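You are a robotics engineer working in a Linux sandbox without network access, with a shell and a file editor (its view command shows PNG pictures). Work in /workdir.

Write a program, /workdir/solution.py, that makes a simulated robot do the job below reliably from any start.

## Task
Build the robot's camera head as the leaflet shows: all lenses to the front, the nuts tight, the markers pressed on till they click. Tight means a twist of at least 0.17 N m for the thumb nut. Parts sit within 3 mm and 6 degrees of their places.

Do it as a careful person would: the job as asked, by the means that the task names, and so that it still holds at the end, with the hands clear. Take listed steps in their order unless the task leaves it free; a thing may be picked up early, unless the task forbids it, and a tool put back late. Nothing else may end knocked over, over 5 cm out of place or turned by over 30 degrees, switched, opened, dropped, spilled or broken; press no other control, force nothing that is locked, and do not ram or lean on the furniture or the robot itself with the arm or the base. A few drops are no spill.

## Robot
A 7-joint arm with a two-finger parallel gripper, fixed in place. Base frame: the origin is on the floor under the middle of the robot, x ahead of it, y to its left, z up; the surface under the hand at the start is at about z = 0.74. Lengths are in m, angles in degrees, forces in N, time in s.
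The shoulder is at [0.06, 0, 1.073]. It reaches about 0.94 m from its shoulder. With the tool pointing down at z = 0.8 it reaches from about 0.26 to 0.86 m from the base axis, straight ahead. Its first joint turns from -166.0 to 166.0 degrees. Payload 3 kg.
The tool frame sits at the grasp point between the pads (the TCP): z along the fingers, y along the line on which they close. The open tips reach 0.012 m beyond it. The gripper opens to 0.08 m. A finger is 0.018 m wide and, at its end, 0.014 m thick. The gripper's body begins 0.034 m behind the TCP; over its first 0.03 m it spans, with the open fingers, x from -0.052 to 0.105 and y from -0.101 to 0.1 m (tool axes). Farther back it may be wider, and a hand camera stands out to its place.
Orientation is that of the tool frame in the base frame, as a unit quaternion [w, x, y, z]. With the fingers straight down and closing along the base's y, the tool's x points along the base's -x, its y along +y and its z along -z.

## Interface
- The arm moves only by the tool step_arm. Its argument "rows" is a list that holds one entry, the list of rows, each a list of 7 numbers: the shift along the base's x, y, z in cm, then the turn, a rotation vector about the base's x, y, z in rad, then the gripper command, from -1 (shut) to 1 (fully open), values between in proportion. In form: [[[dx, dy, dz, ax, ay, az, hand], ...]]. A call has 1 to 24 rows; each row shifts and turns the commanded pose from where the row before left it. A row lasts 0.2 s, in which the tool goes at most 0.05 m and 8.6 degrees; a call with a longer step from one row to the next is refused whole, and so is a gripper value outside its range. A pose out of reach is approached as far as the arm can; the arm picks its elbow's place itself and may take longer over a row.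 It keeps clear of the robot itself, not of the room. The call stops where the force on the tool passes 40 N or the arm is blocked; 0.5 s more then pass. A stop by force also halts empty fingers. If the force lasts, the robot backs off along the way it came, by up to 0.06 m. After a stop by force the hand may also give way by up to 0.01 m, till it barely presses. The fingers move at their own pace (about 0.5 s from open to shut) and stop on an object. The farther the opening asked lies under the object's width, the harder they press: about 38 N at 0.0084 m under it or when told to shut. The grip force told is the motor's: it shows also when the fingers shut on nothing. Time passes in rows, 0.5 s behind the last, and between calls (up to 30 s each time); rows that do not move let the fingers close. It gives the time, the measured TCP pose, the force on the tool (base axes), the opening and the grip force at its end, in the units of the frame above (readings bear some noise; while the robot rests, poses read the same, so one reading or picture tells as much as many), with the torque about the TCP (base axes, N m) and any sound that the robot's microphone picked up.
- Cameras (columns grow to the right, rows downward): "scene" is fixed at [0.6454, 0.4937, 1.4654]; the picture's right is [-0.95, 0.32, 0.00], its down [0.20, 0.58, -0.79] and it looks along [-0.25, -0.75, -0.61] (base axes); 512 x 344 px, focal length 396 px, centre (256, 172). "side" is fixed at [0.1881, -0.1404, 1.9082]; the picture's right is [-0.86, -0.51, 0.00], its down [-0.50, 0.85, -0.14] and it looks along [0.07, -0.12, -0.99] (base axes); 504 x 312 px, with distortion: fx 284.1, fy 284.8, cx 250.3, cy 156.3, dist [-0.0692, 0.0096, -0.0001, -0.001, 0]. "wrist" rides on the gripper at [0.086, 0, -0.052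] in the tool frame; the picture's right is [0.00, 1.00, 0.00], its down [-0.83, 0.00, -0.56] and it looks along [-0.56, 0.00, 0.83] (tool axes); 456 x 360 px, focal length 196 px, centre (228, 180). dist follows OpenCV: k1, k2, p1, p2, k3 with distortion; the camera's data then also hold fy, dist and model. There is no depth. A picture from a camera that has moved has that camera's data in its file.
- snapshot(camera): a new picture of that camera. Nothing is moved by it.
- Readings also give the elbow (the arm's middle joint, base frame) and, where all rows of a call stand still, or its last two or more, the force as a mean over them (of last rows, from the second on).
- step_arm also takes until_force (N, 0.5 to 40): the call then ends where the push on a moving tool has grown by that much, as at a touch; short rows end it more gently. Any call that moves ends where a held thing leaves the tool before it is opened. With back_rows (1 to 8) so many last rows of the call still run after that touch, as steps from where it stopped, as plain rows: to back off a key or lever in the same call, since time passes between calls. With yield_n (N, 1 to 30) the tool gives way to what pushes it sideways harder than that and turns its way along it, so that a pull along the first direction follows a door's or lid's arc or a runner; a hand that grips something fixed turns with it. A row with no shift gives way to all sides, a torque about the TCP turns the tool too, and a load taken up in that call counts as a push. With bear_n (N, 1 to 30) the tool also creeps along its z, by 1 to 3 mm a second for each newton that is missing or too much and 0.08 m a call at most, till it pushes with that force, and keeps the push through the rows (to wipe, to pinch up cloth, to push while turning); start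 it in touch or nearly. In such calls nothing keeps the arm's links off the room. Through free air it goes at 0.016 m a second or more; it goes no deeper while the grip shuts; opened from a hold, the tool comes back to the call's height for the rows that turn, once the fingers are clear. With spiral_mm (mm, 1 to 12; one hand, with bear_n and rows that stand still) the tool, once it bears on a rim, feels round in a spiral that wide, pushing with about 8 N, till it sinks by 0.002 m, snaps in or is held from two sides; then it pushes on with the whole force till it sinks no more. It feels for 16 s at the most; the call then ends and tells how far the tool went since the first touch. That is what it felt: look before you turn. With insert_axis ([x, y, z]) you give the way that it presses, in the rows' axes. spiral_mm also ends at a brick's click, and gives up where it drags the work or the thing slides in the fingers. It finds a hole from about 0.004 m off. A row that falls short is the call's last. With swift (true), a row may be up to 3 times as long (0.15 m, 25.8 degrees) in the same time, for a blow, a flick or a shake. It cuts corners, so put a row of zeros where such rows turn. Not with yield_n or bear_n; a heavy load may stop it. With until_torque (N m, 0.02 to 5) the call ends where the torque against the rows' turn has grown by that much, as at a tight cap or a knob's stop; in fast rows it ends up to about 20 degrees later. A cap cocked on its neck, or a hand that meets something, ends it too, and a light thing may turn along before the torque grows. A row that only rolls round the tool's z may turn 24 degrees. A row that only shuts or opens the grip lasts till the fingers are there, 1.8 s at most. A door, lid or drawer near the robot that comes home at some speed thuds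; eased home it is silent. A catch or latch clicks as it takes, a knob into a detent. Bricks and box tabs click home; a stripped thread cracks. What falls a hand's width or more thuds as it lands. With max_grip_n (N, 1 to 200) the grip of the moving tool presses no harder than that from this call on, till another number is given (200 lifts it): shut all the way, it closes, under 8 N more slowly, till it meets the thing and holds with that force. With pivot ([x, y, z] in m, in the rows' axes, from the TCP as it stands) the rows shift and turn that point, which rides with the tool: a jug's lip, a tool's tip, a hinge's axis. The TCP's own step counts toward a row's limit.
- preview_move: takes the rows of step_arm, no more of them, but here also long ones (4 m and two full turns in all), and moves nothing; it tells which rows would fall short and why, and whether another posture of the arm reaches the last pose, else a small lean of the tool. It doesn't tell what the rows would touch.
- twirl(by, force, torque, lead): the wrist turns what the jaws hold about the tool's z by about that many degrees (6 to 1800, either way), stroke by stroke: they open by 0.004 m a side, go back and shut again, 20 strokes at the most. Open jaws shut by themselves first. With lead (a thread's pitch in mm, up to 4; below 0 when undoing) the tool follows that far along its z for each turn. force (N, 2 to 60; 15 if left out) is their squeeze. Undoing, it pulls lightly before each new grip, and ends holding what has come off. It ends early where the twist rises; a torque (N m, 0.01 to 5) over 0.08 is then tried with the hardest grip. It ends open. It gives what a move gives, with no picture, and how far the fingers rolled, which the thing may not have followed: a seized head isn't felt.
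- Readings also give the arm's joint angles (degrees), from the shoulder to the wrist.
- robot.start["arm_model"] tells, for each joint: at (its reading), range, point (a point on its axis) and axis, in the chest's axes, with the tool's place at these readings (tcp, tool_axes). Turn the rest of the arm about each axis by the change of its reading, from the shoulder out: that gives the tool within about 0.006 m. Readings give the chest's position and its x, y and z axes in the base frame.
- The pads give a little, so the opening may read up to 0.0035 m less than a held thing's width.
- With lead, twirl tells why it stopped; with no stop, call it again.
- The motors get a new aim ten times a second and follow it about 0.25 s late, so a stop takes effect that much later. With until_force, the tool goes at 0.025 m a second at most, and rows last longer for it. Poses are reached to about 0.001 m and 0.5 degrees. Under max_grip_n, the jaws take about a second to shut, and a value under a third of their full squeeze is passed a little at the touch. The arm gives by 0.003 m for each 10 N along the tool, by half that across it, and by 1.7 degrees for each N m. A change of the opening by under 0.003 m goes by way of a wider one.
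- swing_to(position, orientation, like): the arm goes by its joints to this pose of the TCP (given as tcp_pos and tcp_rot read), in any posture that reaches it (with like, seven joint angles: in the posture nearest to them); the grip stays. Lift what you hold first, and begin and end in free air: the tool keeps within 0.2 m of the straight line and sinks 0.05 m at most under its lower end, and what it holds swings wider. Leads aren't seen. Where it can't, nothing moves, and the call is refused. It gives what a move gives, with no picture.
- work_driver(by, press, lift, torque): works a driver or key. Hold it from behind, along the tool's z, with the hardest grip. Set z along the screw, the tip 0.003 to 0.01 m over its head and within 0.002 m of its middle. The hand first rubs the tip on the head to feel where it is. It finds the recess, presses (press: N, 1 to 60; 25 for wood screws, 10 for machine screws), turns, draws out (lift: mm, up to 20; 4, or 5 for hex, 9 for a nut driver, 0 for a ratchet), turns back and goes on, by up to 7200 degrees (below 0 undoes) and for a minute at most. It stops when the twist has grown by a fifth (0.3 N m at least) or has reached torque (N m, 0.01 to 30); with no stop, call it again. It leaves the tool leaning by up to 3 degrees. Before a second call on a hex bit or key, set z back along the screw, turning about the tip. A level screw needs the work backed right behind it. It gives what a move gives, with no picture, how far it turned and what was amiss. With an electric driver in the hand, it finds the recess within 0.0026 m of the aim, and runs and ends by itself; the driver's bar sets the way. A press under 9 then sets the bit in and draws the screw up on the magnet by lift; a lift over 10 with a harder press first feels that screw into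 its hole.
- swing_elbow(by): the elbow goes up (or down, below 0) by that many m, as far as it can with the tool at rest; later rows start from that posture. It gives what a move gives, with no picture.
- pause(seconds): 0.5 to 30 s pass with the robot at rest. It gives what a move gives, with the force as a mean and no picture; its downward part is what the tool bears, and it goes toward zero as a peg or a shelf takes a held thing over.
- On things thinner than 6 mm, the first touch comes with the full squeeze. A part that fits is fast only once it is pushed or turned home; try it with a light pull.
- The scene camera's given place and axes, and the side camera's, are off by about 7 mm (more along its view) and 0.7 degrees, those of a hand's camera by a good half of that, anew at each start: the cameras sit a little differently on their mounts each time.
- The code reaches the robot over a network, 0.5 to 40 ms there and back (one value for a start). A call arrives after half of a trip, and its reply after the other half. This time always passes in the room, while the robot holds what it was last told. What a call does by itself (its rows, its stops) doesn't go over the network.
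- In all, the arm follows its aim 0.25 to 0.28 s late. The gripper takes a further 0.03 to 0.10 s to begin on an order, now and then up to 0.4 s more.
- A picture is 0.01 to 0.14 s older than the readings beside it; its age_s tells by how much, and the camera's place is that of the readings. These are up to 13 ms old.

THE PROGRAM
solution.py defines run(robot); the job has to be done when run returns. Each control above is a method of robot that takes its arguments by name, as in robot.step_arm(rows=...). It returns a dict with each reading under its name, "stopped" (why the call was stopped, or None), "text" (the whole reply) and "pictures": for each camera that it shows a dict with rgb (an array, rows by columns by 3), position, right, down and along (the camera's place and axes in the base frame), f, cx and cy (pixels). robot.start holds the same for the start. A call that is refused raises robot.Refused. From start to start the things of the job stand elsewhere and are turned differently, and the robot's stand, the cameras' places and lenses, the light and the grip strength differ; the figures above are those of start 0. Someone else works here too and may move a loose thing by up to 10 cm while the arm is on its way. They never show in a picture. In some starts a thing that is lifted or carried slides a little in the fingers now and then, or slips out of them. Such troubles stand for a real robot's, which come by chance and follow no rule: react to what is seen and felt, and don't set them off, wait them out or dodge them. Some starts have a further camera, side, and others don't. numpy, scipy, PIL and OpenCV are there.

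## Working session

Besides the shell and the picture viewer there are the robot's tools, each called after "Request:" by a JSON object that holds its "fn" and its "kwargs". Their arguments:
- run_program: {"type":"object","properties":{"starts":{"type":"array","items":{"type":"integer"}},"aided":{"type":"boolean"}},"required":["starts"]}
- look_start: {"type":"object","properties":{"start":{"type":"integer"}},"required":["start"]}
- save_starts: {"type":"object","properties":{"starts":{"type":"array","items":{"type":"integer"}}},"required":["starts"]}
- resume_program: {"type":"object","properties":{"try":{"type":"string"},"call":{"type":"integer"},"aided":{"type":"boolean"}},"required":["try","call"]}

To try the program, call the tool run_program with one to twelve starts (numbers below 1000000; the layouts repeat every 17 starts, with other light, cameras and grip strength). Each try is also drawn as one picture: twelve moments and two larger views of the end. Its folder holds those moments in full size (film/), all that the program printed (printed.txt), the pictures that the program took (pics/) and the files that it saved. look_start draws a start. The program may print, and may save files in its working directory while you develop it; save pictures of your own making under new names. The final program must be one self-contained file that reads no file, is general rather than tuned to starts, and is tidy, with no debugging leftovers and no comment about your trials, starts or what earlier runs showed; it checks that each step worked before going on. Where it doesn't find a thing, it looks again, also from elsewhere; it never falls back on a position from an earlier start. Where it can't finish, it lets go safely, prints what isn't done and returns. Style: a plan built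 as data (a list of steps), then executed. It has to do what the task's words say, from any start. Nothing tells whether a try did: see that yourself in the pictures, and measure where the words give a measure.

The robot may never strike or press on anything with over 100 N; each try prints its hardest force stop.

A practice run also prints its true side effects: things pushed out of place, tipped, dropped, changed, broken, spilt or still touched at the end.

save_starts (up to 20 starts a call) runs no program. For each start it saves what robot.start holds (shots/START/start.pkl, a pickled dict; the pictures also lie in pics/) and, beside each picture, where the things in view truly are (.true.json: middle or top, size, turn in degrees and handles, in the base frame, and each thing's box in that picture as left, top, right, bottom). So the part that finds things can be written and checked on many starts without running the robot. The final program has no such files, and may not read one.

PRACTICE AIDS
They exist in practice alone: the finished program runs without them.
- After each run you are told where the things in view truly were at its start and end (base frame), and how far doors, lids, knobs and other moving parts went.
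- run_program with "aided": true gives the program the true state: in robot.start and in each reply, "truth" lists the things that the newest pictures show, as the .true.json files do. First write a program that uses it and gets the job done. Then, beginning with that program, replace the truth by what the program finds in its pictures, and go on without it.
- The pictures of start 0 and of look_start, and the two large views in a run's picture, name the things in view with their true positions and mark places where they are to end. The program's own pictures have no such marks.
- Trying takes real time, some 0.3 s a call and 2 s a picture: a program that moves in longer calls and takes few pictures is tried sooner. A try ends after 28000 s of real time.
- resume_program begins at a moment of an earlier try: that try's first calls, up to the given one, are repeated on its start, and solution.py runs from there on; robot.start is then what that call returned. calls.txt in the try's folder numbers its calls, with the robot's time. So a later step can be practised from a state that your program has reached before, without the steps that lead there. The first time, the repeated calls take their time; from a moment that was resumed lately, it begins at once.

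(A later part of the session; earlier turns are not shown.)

```bash
cd /workdir && cat src/b_parts.py
```

```text
# ---------------------------------------------------------------- the parts
# Sizes in mm. Each part's origin lies under the middle of its body, and its front faces -y.

COLOURS = {
    "table": (108, 128, 111), "metal": (175, 175, 172), "white": (220, 220, 212), "ball": (165, 165, 165),
    "dark": (42, 42, 42), "foot": (64, 64, 65), "steel": (92, 93, 90), "teal": (42, 84, 90),
    "blue": (56, 85, 150), "orange": (205, 110, 56), "red": (115, 42, 30), "yellow": (165, 136, 44),
    "brass": (148, 112, 38), "bore": (48, 20, 12), "green": (58, 102, 70), "hand": (140, 142, 142),
}
PAINT = {name: index for index, name in enumerate(COLOURS)}
FORWARD = turn("x", 90)
STUDS = [(-108, -32), (-108, 32), (108, -32), (108, 32)]
DECK, STUD_TOP, SPACER_HEIGHT, PLATE, RAILS, TRAY_TOP = 46.0, 105.0, 42.0, 6.0, 20.0, 8.0


def pocket(x, y, width, depth, floor, paint):
    """Four low walls round a place of the given inner size."""
    a, b, wall, z = width / 2, depth / 2, 2.7, (floor, floor + 4.7)
    return [box((x - a - wall, x + a + wall), (y + s * b, y + s * (b + wall))[::s], z, paint) for s in (-1, 1)] + \
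           [box((x + s * a, x + s * (a + wall))[::s], (y - b - wall, y + b + wall), z, paint) for s in (-1, 1)]


def sheet(outline, z, paint):
    """A flat piece whose top catches the light while its sides stay dim."""
    return [prism(outline, (z[1] - 0.3, z[1]), paint), prism(outline, (z[0], z[1] - 0.3), "steel", traced=False)]


def rectangle(a, b):
    return [(-a, -b), (a, -b), (a, b), (-a, b)]


def hole(radius, x, y, z, paint):
    return rod(radius, (z - 0.1, z + 0.02), paint, at(x, y), 16)


def base_solids():
    solids = sheet(rectangle(120, 44), (DECK - 6, DECK), "metal")
    solids += [rod(74, (0, 14), "foot", sides=40), rod(25, (14, DECK - 6), "foot", traced=False),
               box((-95, 95), (-48, -44), (DECK - 20, DECK - 0.1), "teal")]
    for x, width in ((-62, 31.8), (0, 37.8), (62, 31.8)):
        solids += pocket(x, -16, width, 35.8, DECK, "dark")
    solids += [rod(3, (DECK, STUD_TOP - 2), "steel", at(x, y), 12, traced=False) for x, y in STUDS]
    return solids + [rod(2.5, (DECK, DECK + 10), "steel", at(x, 28), 12, traced=False) for x in (-47, 47)]


def top_plate_solids():
    solids = sheet(rectangle(90, 27), (0, PLATE), "metal")
    for s in (-1, 1):
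        end = [(s * x, k * y) for x, y in ((78, 27), (94, 44), (120, 44)) for k in (-1, 1)]
        solids += sheet(end, (0, PLATE), "metal") + pocket(s * 84, 0, 23.7, 23.7, PLATE, "dark")
    solids += pocket(0, -11, 111.7, 25.7, PLATE, "teal")
    return solids + [rod(3, (PLATE, PLATE + 10), "steel", at(x, 18), 12, traced=False) for x in (-54, -18, 18, 54)]


def stand_solids():
    rails = [box((x - 5, x + 5), (-41, 41), (4, RAILS), "metal", traced=False) for x in (-60, 60)]
    return rails + [box((-72, 72), (-45, 45), (0, 4), "metal", traced=False)]


def tray_solids():
    pins = [rod(3, (TRAY_TOP, TRAY_TOP + 10), "steel", at(x, y), 12, traced=False)
            for x in (-69, -23, 23, 69) for y in (-24, 24)]
    return sheet(rectangle(91.5, 44.3), (0, TRAY_TOP), "white") + pins


def leaflet_solids():
    prop = [(x, y, z) for x in (-210, 210) for y, z in ((10, 0), (170, 0), (140, 235))]
    face = moved([box((-210, 210), (0, 297), (-2, 0), "white")], turn("x", 60))
    return face + [Solid(np.array(prop) * MM, "steel", False)]


def board_solids():
    chips = [box((x - 7, x + 7), (-7, 7), (3, 6), "dark") for x in (-29, 29)]
    holes = [hole(3, x, 0, 3, "table") for x in (-47, 47)]
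    heat_sink = box((-16, 16), (-11, 11), (3, 22), "steel")
    return [box((-55, 55), (-13, 13), (0, 3), "green"), heat_sink] + chips + holes


def blue_camera_solids():
    axis = at(z=18) @ FORWARD
    return [box((-15, 15), (-17, 17), (0, 32), "blue", 1.5), rod(9, (17, 22), "dark", axis), rod(11, (22, 39), "dark", axis)]


def orange_camera_solids():
    return [box((-18, 18), (-17, 17), (0, 34), "orange", 1.5), rod(11, (17, 25), "dark", at(z=19.3) @ FORWARD)]


def lamp_solids():
    return [box((-11, 11), (-11, 11), (0, 30), "yellow", 1), rod(9, (11, 14), "metal", at(z=18.8) @ FORWARD)]


def spacer_solids():
    return [rod(7.5, (0, SPACER_HEIGHT), "red"), hole(3.6, 0, 0, SPACER_HEIGHT, "bore")]


def nut_solids():
    return [rod(12.2, (5.5, 15), "brass"), rod(7, (0, 5.5), "brass"), hole(3, 0, 0, 15, "bore")]


def sensor_solids():
    return [box((-55, 55), (-12, 12), (0, 27), "dark", 3)]


def marker_solids(height):
    return [rod(7.4, (0, 17.2), "dark"), rod(2.9, (17.2, height - 8), "dark", sides=12), ball(9.5, height, "ball")]


@functools.cache
def hand_in_view(opening):
    """The fingers and the palm's edge as the hand's camera sees them, in tool axes."""
    half = opening / 2
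    sections = [(9, 0, 14, 12), (9, 0, 17, -6), (10.5, 4, 26, -28), (10.5, 4, 26, -36)]
    fingers = [Solid(np.array([(k * x, s * (half + y), z) for x, *ys, z in sections for k in (-1, 1) for y in ys]) * MM,
                     "hand", False) for s in (-1, 1)]
    return Model(fingers + [box((-21, 21), (-100, 100), (-50, -35), "hand", traced=False)])


# A grip closes along an axis through a middle; the grasp point stays one of the depths short of that middle.
Grip = namedtuple("Grip", "middle axis width depths cost")


class Kind:
    """A sort of thing: its shape, the turn after which it looks the same, and how it may be gripped."""

    def __init__(self, name, solids, period=360, grips=(), pitch=3.0):
        self.name, self.period, self.grips = name, period, grips
        self.model = Model(solids, pitch / 2 * MM)
        self.skin = skin(solids, pitch * MM)
        self.round = period < 90
        self.turns = [turn("z", angle) for angle in range(0, 360, period)]


ROUND = 15
BASE = Kind("base", base_solids())
STAND = Kind("stand", stand_solids(), 180)
TRAY = Kind("tray", tray_solids(), 180)
LEAFLET = Kind("leaflet", leaflet_solids(), pitch=10.0)
BLUE_CAMERA = Kind("blue camera", blue_camera_solids(), grips=[
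    Grip((0, -3, 16), "x", 30, (12, 8), 0), Grip((0, -11, 18), "y", 56, (7, 3), 4), Grip((0, -3, 16), "z", 32, (12, 8), 0)])
ORANGE_CAMERA = Kind("orange camera", orange_camera_solids(), grips=[
    Grip((0, 0, 17), "x", 36, (12, 8), 0), Grip((0, -4, 19), "y", 42, (7, 3), 4), Grip((0, 0, 17), "z", 34, (12, 8), 0)])
LAMP = Kind("lamp", lamp_solids(), grips=[
    Grip((0, 0, 17), "x", 22, (10, 7, 13), 0), Grip((0, -1.5, 19), "y", 25, (7, 4, 10), 1), Grip((0, 0, 15), "z", 30, (8, 5), 0)])
BOARD = Kind("circuit board", board_solids(), 180, [
    Grip((0, 0, 15), "x", 32, (9, 7), 0), Grip((0, 0, 15), "y", 22, (7, 9), 1)])
SPACER = Kind("spacer", spacer_solids(), ROUND, [Grip((0, 0, 33), "x", 15, (3,), 0), Grip((0, 0, 21), "x", 15, (6, 9), 2)])
TOP_PLATE = Kind("top plate", top_plate_solids(), grips=[
    Grip((x, 0, 3), "y", 54, (3,), abs(x) / 6) for x in (0, -20, 20, -40, 40)])
NUT = Kind("thumb nut", nut_solids(), ROUND, [Grip((0, 0, 10), "x", 24, (8.5,), 0), Grip((0, 0, 7.5), "z", 15, (6,), 2)])
SHORT_MARKER, LONG_MARKER = (Kind(name, marker_solids(height), ROUND, [Grip((0, 0, height), "x", 19, (3, 6), 0)])
                             for name, height in (("short marker", 36.3), ("long marker", 62.4)))
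SENSOR = Kind("depth sensor", sensor_solids(), 180, [
    Grip((x, 0, 13.5), "y", 24, (14, 11), abs(x) / 10) for x in (0, -2, 2, -20, 20, -40, 40)])
```

```bash
cd /workdir && cat src/c_vision.py src/d_search.py
```

```text
# ---------------------------------------------------------------- pictures

LIGHT_WEIGHT = 0.5


def tones(rgb):
    """Colours as log lightness and two log ratios, in which a colour cast is a mere shift."""
    log = np.log(np.asarray(rgb, np.float32) + np.float32(12))
    r, g, b = log[..., 0], log[..., 1], log[..., 2]
    return np.stack([LIGHT_WEIGHT * (r + g + b) / 3, r - g, b - g], axis=-1)


TONES = tones(list(COLOURS.values()))


# Paints that are told apart only by their shading form one family: (paints, dimmest, brightest, glare).
FAMILIES = {
    "table": (["table"], 0.55, 1.35, 35), "light": (["metal", "white", "ball"], 0.53, 1.2, 40),
    "dark": (["dark", "foot"], 0.2, 1.2, 0), "teal": (["teal"], 0.4, 1.2, 45), "blue": (["blue"], 0.3, 1.2, 60),
    "orange": (["orange"], 0.55, 1.2, 50), "red": (["red", "bore"], 0.45, 1.8, 25),
    "gold": (["yellow", "brass"], 0.35, 1.8, 50), "green": (["green"], 0.5, 1.2, 12),
}
FAMILY = np.array([max((k for k, family in enumerate(FAMILIES.values()) if name in family[0]), default=-1)
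                   for name in COLOURS])
GRADES = 48


def family_chart():
    """For each colour of a coarse cube, how likely it is to belong to each family."""
    values = 255 * ((np.arange(GRADES) + 0.5) / GRADES) ** 2
    cube = tones(np.stack(np.meshgrid(values, values, values, indexing="ij"), -1).reshape(-1, 3))
    distances = []
    for paints, dimmest, brightest, glare in FAMILIES.values():
        samples = [np.minimum(shade * np.array(COLOURS[paint]) + shine, 255) for paint in paints
                   for shade in np.geomspace(dimmest, brightest, 16) for shine in np.linspace(0, glare, 4)]
        distances.append(cKDTree(tones(samples)).query(cube)[0])
    likelihood = (1 + (np.array(distances).T / 0.09) ** 2) ** -3.0
    return (255 * likelihood / likelihood.sum(1, keepdims=True)).astype(np.uint8).reshape(GRADES, GRADES, GRADES, -1)


FAMILY_CHART = family_chart()


class View:
    """One picture and the camera that took it."""

    def __init__(self, picture, blockers=()):
        self.raw = np.asarray(picture["rgb"], np.float32)
        axes = np.array([picture["right"], picture["down"], picture["along"]]).T
        self.told = frame(picture["position"], Rotation.from_matrix(axes).as_matrix())
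        self.focal = np.array([picture["f"], picture.get("fy", picture["f"])], float)
        self.centre = np.array([picture["cx"], picture["cy"]]) - 0.5
        self.size = np.array(self.raw.shape[1::-1])
        if picture.get("dist") is not None:
            matrix = np.array([[self.focal[0], 0, self.centre[0]], [0, self.focal[1], self.centre[1]], [0, 0, 1]])
            self.raw = cv2.undistort(self.raw, matrix, np.array(picture["dist"], float))
        self.pose, self.rgb, self.blockers = self.told, self.raw, list(blockers)

    def balanced(self, gain, correction):
        """Takes out the camera's colour cast and the error of its mount."""
        self.pose = self.told @ correction
        self.rgb = np.minimum(self.raw * gain.astype(np.float32), np.float32(255 * gain.min()))
        return self

    def families(self):
        grade = (GRADES * np.sqrt(np.minimum(cv2.GaussianBlur(self.rgb, (3, 3), 0.5), 254) / 255)).astype(int)
        return FAMILY_CHART[grade[..., 0], grade[..., 1], grade[..., 2]]

    def unblocked(self):
        """The pixels that the hand, or what it holds, does not cover."""
        mask = np.ones(self.raw.shape[:2], np.uint8)
        for model, pose in self.blockers:
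            for solid in model.solids:
                cv2.fillConvexPoly(mask, cv2.convexHull(self.project(apply(pose, solid.points)).astype(np.int32)), 0)
        return cv2.erode(mask, np.ones((9, 9), np.uint8))

    @property
    def eye(self):
        return self.pose[:3, 3]

    def project(self, points):
        local = (points - self.eye) @ self.pose[:3, :3]
        return local[..., :2] / np.maximum(local[..., 2:], 1e-3) * self.focal + self.centre

    def rays(self, pixels):
        flat = (np.asarray(pixels, float) - self.centre) / self.focal
        return unit(np.concatenate([flat, np.ones_like(flat[..., :1])], -1) @ self.pose[:3, :3].T)

    def on_level(self, pixels, z):
        rays = self.rays(pixels)
        return self.eye + rays * ((z - self.eye[2]) / np.minimum(rays[..., 2:], -1e-3))

    def shows(self, pixels, margin=2):
        return ((pixels >= margin) & (pixels <= self.size - 1 - margin)).all(-1)

    def sample(self, image, pixels):
        grid = np.ascontiguousarray(pixels, np.float32)
        return cv2.remap(image, grid, None, cv2.INTER_LINEAR, borderMode=cv2.BORDER_REPLICATE)

    def cast(self, things, pixels):
        """For each pixel the distance to the nearest of the (model, pose) things, its paint and index."""
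        rays = self.rays(pixels)
        reach, paint = np.full(len(rays), np.inf), np.full(len(rays), PAINT["table"])
        owner = np.full(len(rays), -1)
        for index, (model, pose) in enumerate(things):
            run, solid = model.cast((self.eye - pose[:3, 3]) @ pose[:3, :3], rays @ pose[:3, :3])
            nearer = run < reach
            reach[nearer], paint[nearer], owner[nearer] = run[nearer], model.paints[solid[nearer]], index
        return reach, paint, owner


# ---------------------------------------------------------------- fitting models to edges

Outline = namedtuple("Outline", "points normals weights inside outside")


def visible_outline(view, model, pose, others=(), most=400):
    """The model's edge points at which the picture should change from one paint to another."""
    points, along, outward, lengths, solids = model.outline((view.eye - pose[:3, 3]) @ pose[:3, :3])
    world = apply(pose, points)
    pixels = view.project(world)
    tangent = view.project(apply(pose, points + 1e-4 * along)) - pixels
    normals = unit(tangent[:, ::-1] * [1, -1])
    normals *= np.sign((normals * (view.project(apply(pose, points + 1e-4 * outward)) - pixels)).sum(1))[:, None]
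    weights = np.linalg.norm(tangent, axis=1) * lengths / 1e-4
    keep = np.flatnonzero(view.shows(pixels, 3))
    keep = keep[::max(1, len(keep) // most)]
    things = [(model, pose), *others, *view.blockers]
    sides = pixels[keep] + np.array([-0.25, 0.35, 1.6])[:, None, None] * normals[keep]
    reach, paint, owner = (a.reshape(3, -1) for a in view.cast(things, sides.reshape(-1, 2)))
    distance = np.linalg.norm(world[keep] - view.eye, axis=1)
    inside = model.paints[solids[keep]]
    good = (owner[0] == 0) & (paint[0] == inside) & (paint[1] != inside) & (paint[2] != inside)
    good &= (reach[1] > distance - 1.0 * MM) & ((owner[2] <= 0) | (reach[2] > distance - 3 * MM))
    keep = keep[good]
    return Outline(points[keep], normals[keep], weights[keep], inside[good], paint[1][good])


def find_edges(view, outline, pose, span):
    """Searches across the outline for the expected change of colour: its pixels and its clearness."""
    pixels = view.project(apply(pose, outline.points))
    steps = np.arange(-round(2 * span) - 5, round(2 * span) + 6) / 2
    line = pixels[:, None] + steps[:, None] * outline.normals[:, None]
    beside = outline.normals[:, None, ::-1] * [0.7, -0.7]
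    rgb = sum(view.sample(view.rgb, line + k * beside) for k in (-1, 0, 1)) / 3
    tone = tones(rgb)
    expected = TONES[outline.outside] - TONES[outline.inside]
    size = np.maximum(np.linalg.norm(expected, axis=1), 0.2)[:, None]
    change = tone[:, 8:-2] - tone[:, 2:-8]
    match = (change * unit(expected)[:, None]).sum(2)
    match = np.maximum(match, 0) ** 2 / (np.linalg.norm(change, axis=2) + 1e-6) / size
    best = (np.minimum(match, 1 + 0.2 * match) * np.exp(-0.5 * (steps[5:-5] / (span + 0.5)) ** 2)).argmax(1)
    rows = np.arange(len(best))[:, None]
    window = rgb[rows, best[:, None] + np.arange(11)]
    direction = unit(window[:, 8] - window[:, 2])
    slope = np.maximum(((window[:, 2:] - window[:, :-2]) * direction[:, None]).sum(2), 0) ** 2 + 1e-6
    slope *= np.array([0.1, 0.5, 0.9, 1, 1, 1, 0.9, 0.5, 0.1])
    offset = steps[5 + best] + (slope * (np.arange(9) - 4) / 2).sum(1) / slope.sum(1)
    return pixels + offset[:, None] * outline.normals, np.clip(match[rows[:, 0], best] / 0.4, 0, 1)


def slack(x=0.0, y=0.0, z=0.0, roll=0.0, pitch=0.0, yaw=0.0):
    """How far a pose may be off: mm along and degrees about three axes. Zero holds it."""
    return np.r_[np.array([x, y, z]) * MM, np.radians([roll, pitch, yaw])]


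FLAT = slack(x=20, y=20, yaw=20)
Fit = namedtuple("Fit", "pose support length by_paint correction spread")


def fit(model, pose, views, free=FLAT, spans=(6, 3, 1.5, 1), others=(), axes=np.eye(3), mount=None, most=400):
    """Moves the model till its outline lies on the edges in the views.

    With mount (a slack) the camera's place on the hand is found along with it."""
    pivot = frame(apply(pose, model.middle), axes)
    in_pivot = inverse(pivot) @ pose
    scale = np.r_[free, np.zeros(6) if mount is None else mount]
    loose = np.flatnonzero(scale)
    cameras = [view.pose for view in views]

    def place(values):
        full = np.zeros(12)
        full[loose] = values * scale[loose]
        if mount is not None:
            for view, camera in zip(views, cameras):
                view.pose = camera @ twist(full[6:])
        return pivot @ twist(full[:6]) @ in_pivot

    def misses(values):
        now = place(values)
        return np.concatenate([((view.project(apply(now, outline.points)) - found) * outline.normals).sum(1)
                               for view, outline, (found, _) in zip(views, outlines, edges)])

    values, normal = np.zeros(len(loose)), np.eye(len(loose))
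    for span in spans:
        pose = place(values)
        outlines = [visible_outline(view, model, pose, others, most) for view in views]
        seen = [i for i, outline in enumerate(outlines) if len(outline.points)]
        if sum(len(outline.points) for outline in outlines) < 8:
            return Fit(pose, 0.0, 0.0, {}, None, np.full(6, np.inf))
        edges = [find_edges(views[i], outline, pose, span) if i in seen else (np.zeros((0, 2)), np.zeros(0))
                 for i, outline in enumerate(outlines)]
        lengths = np.concatenate([outline.weights for outline in outlines])
        clear = np.concatenate([clearness for _, clearness in edges])
        miss = misses(values)
        if len(loose):
            slope = np.array([(misses(values + 1e-3 * e) - miss) / 1e-3 for e in np.eye(len(loose))]).T
            change = np.zeros(len(loose))
            for width in (1.0, 0.6, 0.4, 0.3):
                weight = lengths * clear / (1 + ((miss + slope @ change) / (width * max(span, 1.3))) ** 2) ** 2
                normal = slope.T @ (weight[:, None] * slope) + np.eye(len(loose))
                change = -np.linalg.solve(normal, slope.T @ (weight * miss) + values)
            values = values + change
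    agree = lengths * clear * np.exp(-0.5 * (misses(values) / 0.9) ** 2)
    paints = np.concatenate([outline.inside for outline in outlines])
    by_paint = {name: (agree[paints == k].sum(), lengths[paints == k].sum()) for name, k in PAINT.items()}
    spread = np.zeros(12)
    spread[loose] = np.sqrt(np.diag(np.linalg.inv(normal))) * scale[loose]
    pose = place(values)
    return Fit(pose, agree.sum() / lengths.sum(), lengths.sum(), by_paint, inverse(views[0].told) @ views[0].pose, spread)



# ---------------------------------------------------------------- searching the table

class Evidence:
    """The colour families that the views agree on, in a grid of cells at some heights over a floor."""

    def __init__(self, views, middle, half, floor, cell, heights):
        self.floor, self.cell, self.heights = floor, cell, tuple(heights)
        steps = np.arange(-half, half, cell)
        grid = np.stack(np.meshgrid(middle[0] + steps, middle[1] + steps), -1)
        self.width, self.places = len(steps), grid.reshape(-1, 2)
        self.shares = np.zeros((len(heights), len(FAMILIES), len(self.places)), np.float32)
        for level, height in enumerate(heights):
            points = np.dstack([grid, np.full(grid.shape[:2], floor + height)])
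            total, weights = 0, 1e-3
            for view in views:
                pixels, sight = view.project(points), view.eye - points
                steepness = sight[..., 2] ** 2 / (sight ** 2).sum(-1)
                weight = (view.shows(pixels) * view.sample(view.unblocked, pixels) * steepness ** 2).astype(np.float32)
                total, weights = total + weight[..., None] * view.sample(view.families, pixels), weights + weight
            self.shares[level] = (total / weights[..., None] / 255).reshape(-1, len(FAMILIES)).T


@functools.cache
def template(model, cell, heights):
    """Points in and round a model that look the same from all sides: (family, weight, levels, places) groups."""
    random = np.random.default_rng(0)
    low, high = model.corners.min(0), model.corners.max(0)
    levels = random.choice([k for k, z in enumerate(heights) if z <= high[2] + cell / 2], 2500)
    points = np.c_[random.uniform(low[:2] - 2.5 * cell, high[:2] + 2.5 * cell, (len(levels), 2)), np.array(heights)[levels]]
    votes = np.zeros((len(points), len(FAMILIES) + 1))
    for lean, yaw in [(0, 0)] * 2 + [(25, yaw) for yaw in range(0, 360, 45)]:
        eye = model.middle + 0.6 * (turn("z", yaw) @ turn("y", lean))[:3, 2]
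        reach, solid = model.cast(eye, unit(points + random.normal(0, cell / 4, points.shape) - eye))
        votes[np.arange(len(points)), np.where(np.isfinite(reach), FAMILY[model.paints[solid]], 0)] += 0.1
    groups = []
    for family in range(len(FAMILIES)):
        chosen = np.flatnonzero(votes[:, family] > 0.75)
        if len(chosen) >= 5:
            groups.append((family, np.sqrt(len(chosen)), levels[chosen[:60]], points[chosen[:60], :2]))
    return groups


def search(model, evidence, turns, count, allowed=True):
    """The upright poses at which the model best matches the evidence, as (score, pose), the best first."""
    ring, *body = template(model, evidence.cell, evidence.heights)
    family, _, levels, places = max(body, key=lambda group: group[1])
    anchor = np.linalg.norm(places - places.mean(0), axis=1).argmin()
    cells = np.flatnonzero((evidence.shares[levels[anchor], family] > 0.35) & allowed)
    if model.radius > 20 * evidence.cell:
        cells = cells[(cells + cells // evidence.width) % 2 == 0]
    scores = np.zeros((len(turns), len(cells)))

    def agreement(group, yaw):
        shifts = np.round((group[3] - places[anchor]) @ turn("z", yaw)[:2, :2].T / evidence.cell).astype(int)
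        offsets = (group[2] * len(FAMILIES) + group[0]) * len(evidence.places) + shifts @ [1, evidence.width]
        return evidence.shares.take(offsets[:, None] + cells, mode="clip").mean(0)

    for row, yaw in enumerate(turns):
        inside = sum(group[1] * np.log(0.1 + 0.9 * agreement(group, yaw)) for group in body) / sum(g[1] for g in body)
        scores[row] = np.exp(inside) * agreement(ring, yaw)
    found = []
    while len(found) < count and scores.size and scores.max() > 0.15:
        row, column = np.unravel_index(scores.argmax(), scores.shape)
        spot = evidence.places[cells[column]]
        pose = frame([*spot, evidence.floor]) @ turn("z", turns[row]) @ frame([*-places[anchor], 0])
        found.append((scores[row, column], pose))
        near = np.linalg.norm(evidence.places[cells] - spot, axis=1) < min(model.radius, 40 * MM)
        scores[np.ix_(np.abs(wrap(np.array(turns) - turns[row])) < 50, near)] = 0
    return found


def nearest_views(views, model, pose, count):
    """The views that show most of the model."""
    points = apply(pose, model.edges[::max(1, len(model.edges) // 40), :3])

    def worth(view):
        pixels = view.project(points)
        seen = view.shows(pixels) * view.sample(view.unblocked, pixels[None])[0]
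        return seen.mean() ** 2 / np.linalg.norm(view.eye - points.mean(0)) ** 2

    ranked = sorted(((worth(view), k) for k, view in enumerate(views)), reverse=True)
    return [views[k] for value, k in ranked[:count] if value > 0.15 * ranked[0][0]]


def likeness(model, pose, views, others=()):
    """How well the pixels that the model would cover show its colours, and how much of the views that explains."""
    agree, gain, count = 0.0, 0.0, 1e-9
    for view in views:
        corners = view.project(apply(pose, model.corners))
        low, high = np.maximum(corners.min(0), 0).astype(int), np.minimum(corners.max(0) + 1, view.size).astype(int)
        if (high <= low).any():
            continue
        stride = max(1, int(np.sqrt(np.prod(high - low) / 2500)))
        pixels = np.stack(np.meshgrid(*(np.arange(a, b, stride) for a, b in zip(low, high))), -1).reshape(-1, 2)
        pixels = pixels[view.unblocked[pixels[:, 1], pixels[:, 0]] > 0]
        _, paint, owner = view.cast([(model, pose), *others], pixels)
        own = (owner == 0) & (FAMILY[paint] >= 0)
        pixels, paint = pixels[own], paint[own]
        shares = view.families[pixels[:, 1], pixels[:, 0]] / 255
        shares[:, 1:3] += 0.4 * shares[:, 2:0:-1]
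        own = shares[np.arange(len(paint)), FAMILY[paint]]
        agree, count = agree + stride ** 2 * own.sum(), count + stride ** 2 * len(own)
        gain += stride ** 2 * (own - shares[:, 0] - 0.3 * (1 - own)).sum()
    return agree / count, gain
```

```bash
cd /workdir && cat src/e_arm.py; cat dev/t8.py dev/t6.py dev/ds.py dev/e5.py dev/dbg.py dev/lib.py
```

```text
# ---------------------------------------------------------------- the arm

DOWN = np.diag([-1.0, 1.0, -1.0, 1.0])
SHOULDER = np.array([0.06, 0.0, 1.073])
MAST = np.array([-0.165, 0.175])
UPPER_ARM, FOREARM, ELBOW_OFFSET, WRIST_OFFSET, HAND_LENGTH = 316.0, 384.0, 82.5, 88.0, 207.0
JOINTS = [("z", at()), ("y", at()), ("z", at(ELBOW_OFFSET, 0, UPPER_ARM)), ("y", at(-ELBOW_OFFSET, 0, FOREARM)),
          ("z", at()), ("y", at(-WRIST_OFFSET)), ("z", at(z=HAND_LENGTH))]
LOWEST, HIGHEST = np.array([[-155, -92, -155, 34, -60, -8, -198], [155, 92, 155, 171, 60, 165, 108]])
FULL_OPENING = 80.0


def azimuth(point):
    return np.degrees(np.arctan2(point[1] - SHOULDER[1], point[0] - SHOULDER[0]))


def radius(point):
    return np.hypot(*(point[:2] - SHOULDER[:2]))


def polar(r, degrees, z):
    return np.r_[SHOULDER[:2] + r * turn("z", degrees)[:2, 0], z]


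def tool_pose(position, yaw, lean=0.0):
    """Fingers down; the camera looks along the yaw, and a lean tips the fingers that way."""
    return shifted(turn("z", yaw) @ DOWN @ turn("y", -lean), position)


def links(joints):
    """The frames before each joint and, last, that of the tool."""
    frames = [frame(SHOULDER)]
    for (axis, link), angle in zip(JOINTS, joints):
        frames.append(frames[-1] @ turn(axis, angle) @ link)
    return frames


def upright_posture(pose):
    """The joint angles that reach the pose with the elbow straight above the arm."""
    upper, fore = np.hypot(UPPER_ARM, ELBOW_OFFSET) * MM, np.hypot(FOREARM, ELBOW_OFFSET) * MM
    bend_upper, bend_fore = np.arctan2(ELBOW_OFFSET, UPPER_ARM), np.arctan2(ELBOW_OFFSET, FOREARM)
    z = pose[:3, 2]
    flange = pose[:3, 3] - HAND_LENGTH * MM * z - SHOULDER
    forearm = out = unit(flange * [1, 1, 0])
    for _ in range(8):
        offset = forearm - z * (forearm @ z)
        offset = unit(offset if offset @ out > 0.1 else out - z * (out @ z))
        wrist = flange - WRIST_OFFSET * MM * offset
        d = np.clip(np.linalg.norm(wrist), 0.1, upper + fore - 1e-5)
        out = unit(wrist * [1, 1, 0])
        j2 = np.arctan2(wrist @ out, wrist[2]) - np.arccos((upper ** 2 + d * d - fore ** 2) / (2 * upper * d)) - bend_upper
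        j4 = np.pi - np.arccos((upper ** 2 + fore ** 2 - d * d) / (2 * upper * fore)) + bend_upper + bend_fore
        forearm = np.sin(j2 + j4) * out + np.cos(j2 + j4) * UP
    across, hinge = np.array([-out[1], out[0], 0]), np.cross(offset, z)
    j5 = np.arctan2(np.cross(across, hinge) @ forearm, across @ hinge)
    j6 = np.arctan2(forearm @ offset, forearm @ z)
    j7 = np.arctan2(offset @ pose[:3, 1], -offset @ pose[:3, 0])
    joints = np.degrees([np.arctan2(out[1], out[0]), j2, 0, j4, j5, j6, j7])
    joints[6] = wrap(joints[6] + 45) - 45
    return joints


def swung_posture(pose, joints, by):
    """The posture for the same pose with the first joint turned by so many degrees."""
    joints = joints + [by, 0, -by, 0, 0, 0, 0]
    for _ in range(6):
        frames = links(joints)
        miss = np.r_[pose[:3, 3] - frames[-1][:3, 3], rotation_between(frames[-1], pose)]
        axes = np.array([f[:3, "xyz".index(axis)] for f, (axis, _) in zip(frames, JOINTS)])
        slope = np.c_[np.cross(axes, frames[-1][:3, 3] - np.array(frames)[:-1, :3, 3]), axes][1:]
        joints[1:] += np.degrees(np.linalg.solve(slope @ slope.T + 1e-5 * np.eye(6), slope @ miss))
    return joints


def clear_of_mast(joints):
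    frames = links(joints)
    elbow, wrist, hand, tool = (frames[k][:3, 3] for k in (3, 4, 6, 7))
    bulge = wrist + 0.075 * frames[5][:3, 1]
    spine = np.vstack([np.linspace(a, b, 6) for a, b in itertools.pairwise([SHOULDER, elbow, bulge, hand, tool])])
    return np.linalg.norm(spine[:, :2] - MAST, axis=1).min() > 0.11


def posture(pose):
    """Joint angles that reach the pose with room to spare, or None."""
    joints = upright_posture(pose)
    for _ in range(12):
        if clear_of_mast(joints):
            exact = max(apart(links(joints)[-1], pose)) < 2
            return joints if exact and ((LOWEST < joints) & (joints < HIGHEST)).all() else None
        joints = swung_posture(pose, joints, -10)
    return None


def blend(a, b, share):
    """The pose on the straight way from a to b."""
    rotation = Rotation.from_rotvec(share * rotation_between(a, b)).as_matrix() @ a[:3, :3]
    return frame(a[:3, 3] + share * (b[:3, 3] - a[:3, 3]), rotation)


def straight(a, b, step=30 * MM):
    count = max(np.linalg.norm(b[:3, 3] - a[:3, 3]) / step, np.linalg.norm(rotation_between(a, b)) / 0.1, 1)
    count = int(np.ceil(count))
    return [blend(a, b, (k + 1) / count) for k in range(count)]


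def apart(a, b):
    """The distance in mm and the angle in degrees between two poses."""
    return np.linalg.norm(a[:3, 3] - b[:3, 3]) / MM, np.degrees(np.linalg.norm(rotation_between(a, b)))


class Arm:
    """Moves the tool and keeps its latest readings."""

    def __init__(self, robot):
        self.robot, self.reply = robot, robot.start
        self.aim, self.opening = self.pose, FULL_OPENING

    @property
    def pose(self):
        return frame(self.reply["tcp_pos"], Rotation.from_quat(np.roll(self.reply["tcp_rot"], -1)).as_matrix())

    @property
    def joints(self):
        return np.array(self.reply["joint angles"], float)

    @property
    def width(self):
        return self.reply["gripper_width"] / MM

    def call(self, control, **arguments):
        """Runs one of the robot's controls, after which the arm aims at where it stands."""
        self.reply = getattr(self.robot, control)(**arguments)
        self.aim = self.pose
        return self.reply

    def follow(self, poses, **options):
        """Goes through the poses, one a row. Tells whether it got through without a stop."""
        hand = float(np.clip(2 * self.opening / FULL_OPENING - 1, -1, 1))
        for first in range(0, len(poses), 24):
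            part = poses[first:first + 24]
            rows = [[*(100 * (b[:3, 3] - a[:3, 3])).tolist(), *rotation_between(a, b).tolist(), hand]
                    for a, b in itertools.pairwise([self.aim, *part])]
            if self.call("step_arm", rows=[rows], **options)["stopped"]:
                return False
            if apart(self.pose, part[-1])[0] < 3:
                self.aim = part[-1]
        return True

    def move(self, pose, step=30 * MM, **options):
        return self.follow(straight(self.aim, pose, step), **options)

    def settle(self, pose, within=0.3):
        """Corrects the pose by its readings till it is off sideways by less than so many mm."""
        for _ in range(5):
            distance, angle = apart(self.pose, pose)
            if np.linalg.norm((self.pose - pose)[:2, 3]) < within * MM and distance < 1.5 and angle < 1.5 * within:
                break
            self.aim = self.pose
            self.move(pose)

    def swing(self, pose, joints):
        """Goes to the pose by the joints. Tells whether it got there."""
        orientation = np.roll(Rotation.from_matrix(pose[:3, :3]).as_quat(), 1)
        try:
            self.call("swing_to", position=pose[:3, 3].tolist(), orientation=orientation.tolist(), like=joints.tolist())
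        except self.robot.Refused:
            return False
        return apart(self.pose, pose)[0] < 10

    def grip(self, opening, **options):
        self.opening = opening
        self.follow([self.aim], **options)
exec(open('dev/ds.py').read())
def prep(r):
    V=views(r)
    c=np.vstack([v.raw[:220:4,::4].reshape(-1,3) for v in V]); t=tones(c); g=-t[:,1]-t[:,2]; med=np.median(c[g>np.percentile(g,60)],0)
    for v in V: v.balanced(np.array(COLOURS['table'])/med,np.eye(4))
    return V
if __name__=='__main__':
  ims=[]
  for r in RUNS[:17]:
    V=prep(r); t0=time.time(); m=LEAFLET.model
    E=Evidence(V,SHOULDER,1.05,.74,8*MM,np.arange(6)*20*MM); F=search(m,E,list(range(0,360,4)),4); out=[]
    for s,p in F:
        W=nearest_views(V,m,p,4); f=fit(m,p,W,slack(50,50,yaw=10),spans=(12,6,3,1.5),most=120); out.append((f.support,s,f.pose))
    sup,s,p=max(out,key=lambda o:o[0]); b=truth(r)[0][1]
    print(r[-7:],'%.1f'%(time.time()-t0),[(round(float(a),2),round(float(b),2)) for a,b,_ in out],ps(p),np.round(apply(inverse(p),b[:3,3])*1e3))
    W=nearest_views(V,m,p,4)
    ims.append(np.mean([rectify(v,p@turn('x',60),0,(-215,215),(-5,302),.85,0) for v in W[:1]],0).astype('u1'))
  ims+= [ims[0]*0]*3
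  cv2.imwrite('v/a.png',np.vstack([np.hstack(ims[i:i+5]) for i in range(0,20,5)]))
exec(open('dev/ds.py').read())
def moved(solids,p): return [s._replace(points=apply(p,s.points)) for s in solids]
M={'head base':base_solids(),'top plate':moved(top_plate_solids(),at(z=20))+stand_solids(),'tray':tray_solids(),'blue camera':blue_camera_solids(),'orange camera':orange_camera_solids(),'circuit board':board_solids(),'spacer':spacer_solids(),'depth sensor':sensor_solids(),'yellow lamp':lamp_solids(),'thumb nut':nut_solids()}
M={k:Model(f) for k,f in M.items()}; LF=Model(leaflet_solids(),8*MM)
SYM={'spacer':0,'thumb nut':0,'depth sensor':180,'circuit board':180,'tray':180}
N={'blue camera':2,'spacer':4,'thumb nut':4,'yellow lamp':2}
def prep(r):
    V=views(r); hull=table_outline(View(pickle.load(open(r+'/start.pkl','rb'))['scene']))
    c=np.vstack([v.raw[:220:4,::4].reshape(-1,3) for v in V]); t=tones(c); g=-t[:,1]-t[:,2]; med=np.median(c[g>np.percentile(g,60)],0)
    for v in V: v.balanced(np.array(COLOURS['table'])/med,np.eye(4))
    return V,hull
if __name__=='__main__':
 for r in [RUNS[int(a)] for a in sys.argv[1:]]:
    V,hull=prep(r); T=truth(r); t0=time.time()
    mid=(hull[:,0].max(0)+hull[:,0].min(0))/2
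    E=Evidence(V,mid,.7,.74,4*MM,np.arange(7)*8*MM-1*MM); print(r,'ev %.1f'%(time.time()-t0))
    for n,m in M.items():
        t0=time.time(); sym=SYM.get(n,360); turns=[0] if not sym else list(range(0,sym,6 if m.radius>.05 else 15))
        F=search(m,E,turns,N.get(n,1)*(4 if sym else 1)+3); t1=time.time(); out=[]
        for s,p in F:
            W=nearest_views(V,m,p,3); f=fit(m,p,W,FLAT if sym else slack(20,20),spans=(3,1.5),most=120); a,g=likeness(m,f.pose,W)
            d=[(np.linalg.norm((f.pose-q)[:2,3])*1e3,wrap(heading(f.pose)-heading(q))) for nn,q in T if nn==n]; d=min(d) if d else (0,0)
            out.append('%.2f/%.2f/%.2f/%d(%d,%d)'%(s,f.support,a,g,d[0],d[1] if sym else 0))
        print('  %-13s %.1f %.1f'%(n,t1-t0,time.time()-t1),' '.join(out))
    E=Evidence(V,mid,.9,.74,12*MM,np.arange(7)*40*MM); F=search(LF,E,list(range(0,360,5)),2); print('  leaflet',[(round(s,2),ps(p)) for s,p in F])
exec(open('dev/lib.py').read());exec(open('dev/e5.py').read())
RUNS=sorted(glob.glob('runs/01[01]_start*'),key=lambda r:int(r.split('start')[1]))
OFF={'blue camera':11,'orange camera':4,'yellow lamp':1.5}
def truth(r):
    out=[]
    for t in pickle.load(open(r+'/start.pkl','rb'))['truth']:
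        out.append((t['name'],frame([*t['centre'][:2],t['foot_top_z'][0]])@turn('z',t['yaw'])@at(y=OFF.get(t['name'],0))))
    return out
def views(r): return [load(f) for f in sorted(glob.glob(r+'/sv_*.pkl'))]
def table_outline(view):
    tone = cv2.GaussianBlur(tones(view.rgb), (0, 0), 1.5)
    pixels = np.stack(np.meshgrid(*map(np.arange, view.size)), -1)
    places = view.on_level(pixels, 0.74)[..., :2]
    near = np.linalg.norm(places - SHOULDER[:2], axis=-1) < 1.1
    greenness = -tone[..., 1] - tone[..., 2]
    colour = np.median(tone[near & (greenness > np.percentile(greenness[near], 70))], axis=0)
    mask = near & (np.linalg.norm((tone - colour) * [0.2, 1, 1], axis=-1) < 0.09)
    _, labels, stats, _ = cv2.connectedComponentsWithStats(cv2.morphologyEx(mask.astype(np.uint8), cv2.MORPH_OPEN, np.ones((5, 5))))
    big = 1 + np.flatnonzero(stats[1:, cv2.CC_STAT_AREA] > 0.04 * stats[1:, cv2.CC_STAT_AREA].max())
    return cv2.convexHull(places[np.isin(labels, big)].astype(np.float32))
def bearings(hull):
    inside=[a for a in range(-160,161,2) if cv2.pointPolygonTest(hull,tuple(polar(.62,a,0)[:2]),True)>0.12]
    return np.linspace(inside[0],inside[-1],1+int(np.ceil((inside[-1]-inside[0])/22)))
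def swing(arm,p,like=True):
    kw=dict(like=list(map(float,posture(p)[0]))) if like else {}
    try:
        arm.call("swing_to", position=list(map(float, p[:3, 3])), orientation=list(map(float, np.roll(Rotation.from_matrix(p[:3, :3]).as_quat(), 1))),**kw); return True
    except arm.robot.Refused as e: print('refused',round(radius(p[:3,3]),2),round(azimuth(p[:3,3])),str(e)[:150]); return False
def run(robot):
    arm=Arm(robot)
    hull=table_outline(View(robot.start['pictures']['scene'])); B=bearings(hull)
    if abs(azimuth(arm.pose[:3,3])-B[0])>abs(azimuth(arm.pose[:3,3])-B[-1]): B=B[::-1]
    pickle.dump({'scene':dict(robot.start['pictures']['scene']),'truth':robot.start.get('truth')},open('start.pkl','wb'))
    k=0
    for r,bs in ((.36,B),(.62,B[::-1])):
        for b in bs:
            p=tool_pose(polar(r,b,1.05),b,-15)
            if not swing(arm,p): continue
            e=np.linalg.norm(arm.pose[:3,3]-p[:3,3])
            if e>.003 or abs(arm.reply['joint angles'][2])>3: print('short',r,b,e,arm.reply['joint angles'])
            save_snap(arm,'sv_%02d'%k); k+=1
    if max(B)>110:
        for c in ([-0.339,0.582],[-0.264,0.427],[-0.293,0.292]):
          for dy,lean in ((0,0),(90,0),(90,25)):
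            swing(arm,tool_pose(polar(.55,100,1.0),100))
            a=azimuth(np.array(c)); p=tool_pose(np.r_[c,.92],a+dy,lean)
            if swing(arm,p):
                j=arm.reply['joint angles']; e0=np.round(1e3*(arm.pose-p)[:3,3]); q=shifted(p,-.1*UP); arm.move(q); print(c,dy,lean,j,e0,np.round(1e3*(arm.pose-q)[:3,3]),arm.reply['joint angles'],arm.reply['elbow']); arm.move(p)
import pickle,time
def save_snap(arm,name,cam='wrist'):
    r=arm.robot.snapshot(camera=cam)
    d={'pic':dict(r['pictures'][cam]),'last':{k:arm.reply[k] for k in ('tcp_pos','tcp_rot','gripper_width')},'truth':r.get('truth')}
    pickle.dump(d,open(f'{name}.pkl','wb')); return d
import glob,pickle,sys,time,json
for _f in sorted(glob.glob('/workdir/src/*.py')): exec(compile(open(_f).read(),_f,'exec'))
def load(f,corr=np.eye(4)):
    d=pickle.load(open(f,'rb')); v=View(d['pic']); v.pose=v.told@corr; v.name=f
    v.tool=frame(d['last']['tcp_pos'],Rotation.from_quat(np.roll(d['last']['tcp_rot'],-1)).as_matrix()); v.blockers=[(hand_in_view(round(d['last']['gripper_width']*1000)),v.tool)]; return v
def rectify(v,pose,z,xr,yr,s=4,grid=10):
    X,Y=np.meshgrid(np.arange(xr[0],xr[1],1/s),np.arange(yr[1],yr[0],-1/s))
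    im=cv2.remap(v.rgb,v.project(apply(pose,np.stack([X,Y,X*0+z],-1)*MM)).astype('f4'),None,cv2.INTER_CUBIC).clip(0,255).astype('u1')[...,::-1].copy()
    if grid:
      for a in range(int(np.ceil(xr[0]/grid))*grid,xr[1],grid):
        for b in range(int(np.ceil(yr[0]/grid))*grid,yr[1],grid): cv2.circle(im,(int((a-xr[0])*s),int((yr[1]-b)*s)),1+(a==0 or b==0),(0,0,255),-1)
    return im
def draw(v,items,s=3,pad=15,others=(),size=None):
    im=cv2.resize(v.rgb.clip(0,255).astype('u1')[...,::-1],None,fx=s,fy=s,interpolation=cv2.INTER_CUBIC); allp=[]
    for m,p in items:
        o=visible_outline(v,m,p,others,most=2000); px=v.project(apply(p,o.points)); allp.append(px)
        for q in px: cv2.circle(im,tuple(np.round((q+.5)*s*8-4).astype(int)),6,(0,255,255),-1,shift=3)
    P=np.vstack(allp)
    if size:
        c=(P.min(0)+P.max(0))/2 if len(P) else v.size/2
        return cv2.getRectSubPix(im,(size[0],size[1]),tuple((c*s).tolist()))
    return im
def ps(p):
    r=Rotation.from_matrix(p[:3,:3]).as_euler('xyz',degrees=True); return '[%.2f %.2f %.2f | %.2f %.2f %.2f]'%(*(p[:3,3]*1e3),*r)
def fitdims(make,params,pose,views,free=FLAT,mount=None,iters=4,span=2,others=()):
    """make(**params)->solids ; fits numeric params + pose (+mount)"""
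    names=list(params); p=dict(params)
    for it in range(iters):
        m=Model(make(**p)); f=fit(m,pose,views,free,spans=(span,1.5),mount=mount,others=others,most=1500); pose=f.pose
        S0=make(**p); J=[];r=[];W=[]
        dS=[make(**{**p,n:p[n]+.01}) for n in names]
        for v in views:
            o=visible_outline(v,m,pose,others,1500)
            if not len(o.points): continue
            e,c=find_edges(v,o,pose,span if it<iters-2 else 1.2)
            from scipy.spatial import cKDTree
            sid=m.edges[cKDTree(m.edges[:,:3]).query(o.points)[1],13].astype(int)
            def res(X,P=pose): return ((v.project(apply(P,X))-e)*o.normals).sum(1)
            r0=res(o.points); cols=[]
            for S in dS:
                X=o.points.copy()
                for k in np.unique(sid):
                    A=np.c_[S0[k].points,np.ones(len(S0[k].points))]; D=np.linalg.lstsq(A,S[k].points-S0[k].points,rcond=None)[0]
                    X[sid==k]+=np.c_[X[sid==k],np.ones((sid==k).sum())]@D
                cols.append((res(X)-r0)/.01)
            for i in np.flatnonzero(free):
                t=np.zeros(6);t[i]=1e-5; cols.append((res(o.points,pose@twist(t))-r0)/1e-2)
            if mount is not None:
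                for i in range(6):
                    t=np.zeros(6);t[i]=1e-5; P0=v.pose; v.pose=P0@twist(t); cols.append((res(o.points)-r0)/1e-2); v.pose=P0
            J.append(np.array(cols).T); r.append(r0); W.append(o.weights*c)
        J=np.vstack(J);r=np.concatenate(r);W=np.concatenate(W);d=np.zeros(J.shape[1])
        for k in range(5):
            w=W/(1+((r+J@d)/(.7 if it else 1.5))**2)**2; N=J.T@(w[:,None]*J)+np.eye(len(d))*.01; d=-np.linalg.solve(N,J.T@(w*r))
        for n,x in zip(names,d): p[n]+=x
        t=np.zeros(6); nf=len(np.flatnonzero(free)); t[np.flatnonzero(free)]=d[len(names):len(names)+nf]*1e-3; pose=pose@twist(t)
        if mount is not None:
            for v in views: v.pose=v.pose@twist(d[-6:]*1e-3)
    sd=np.sqrt(np.diag(np.linalg.inv(N)))
    print(' '.join('%s=%.2f(%.2f)'%(n,p[n],s) for n,s in zip(names,sd)),'| pose',ps(pose),'support %.2f rms %.2f'%(f.support,np.sqrt((w*(r+J@d)**2).sum()/w.sum())))
    return p,pose
```

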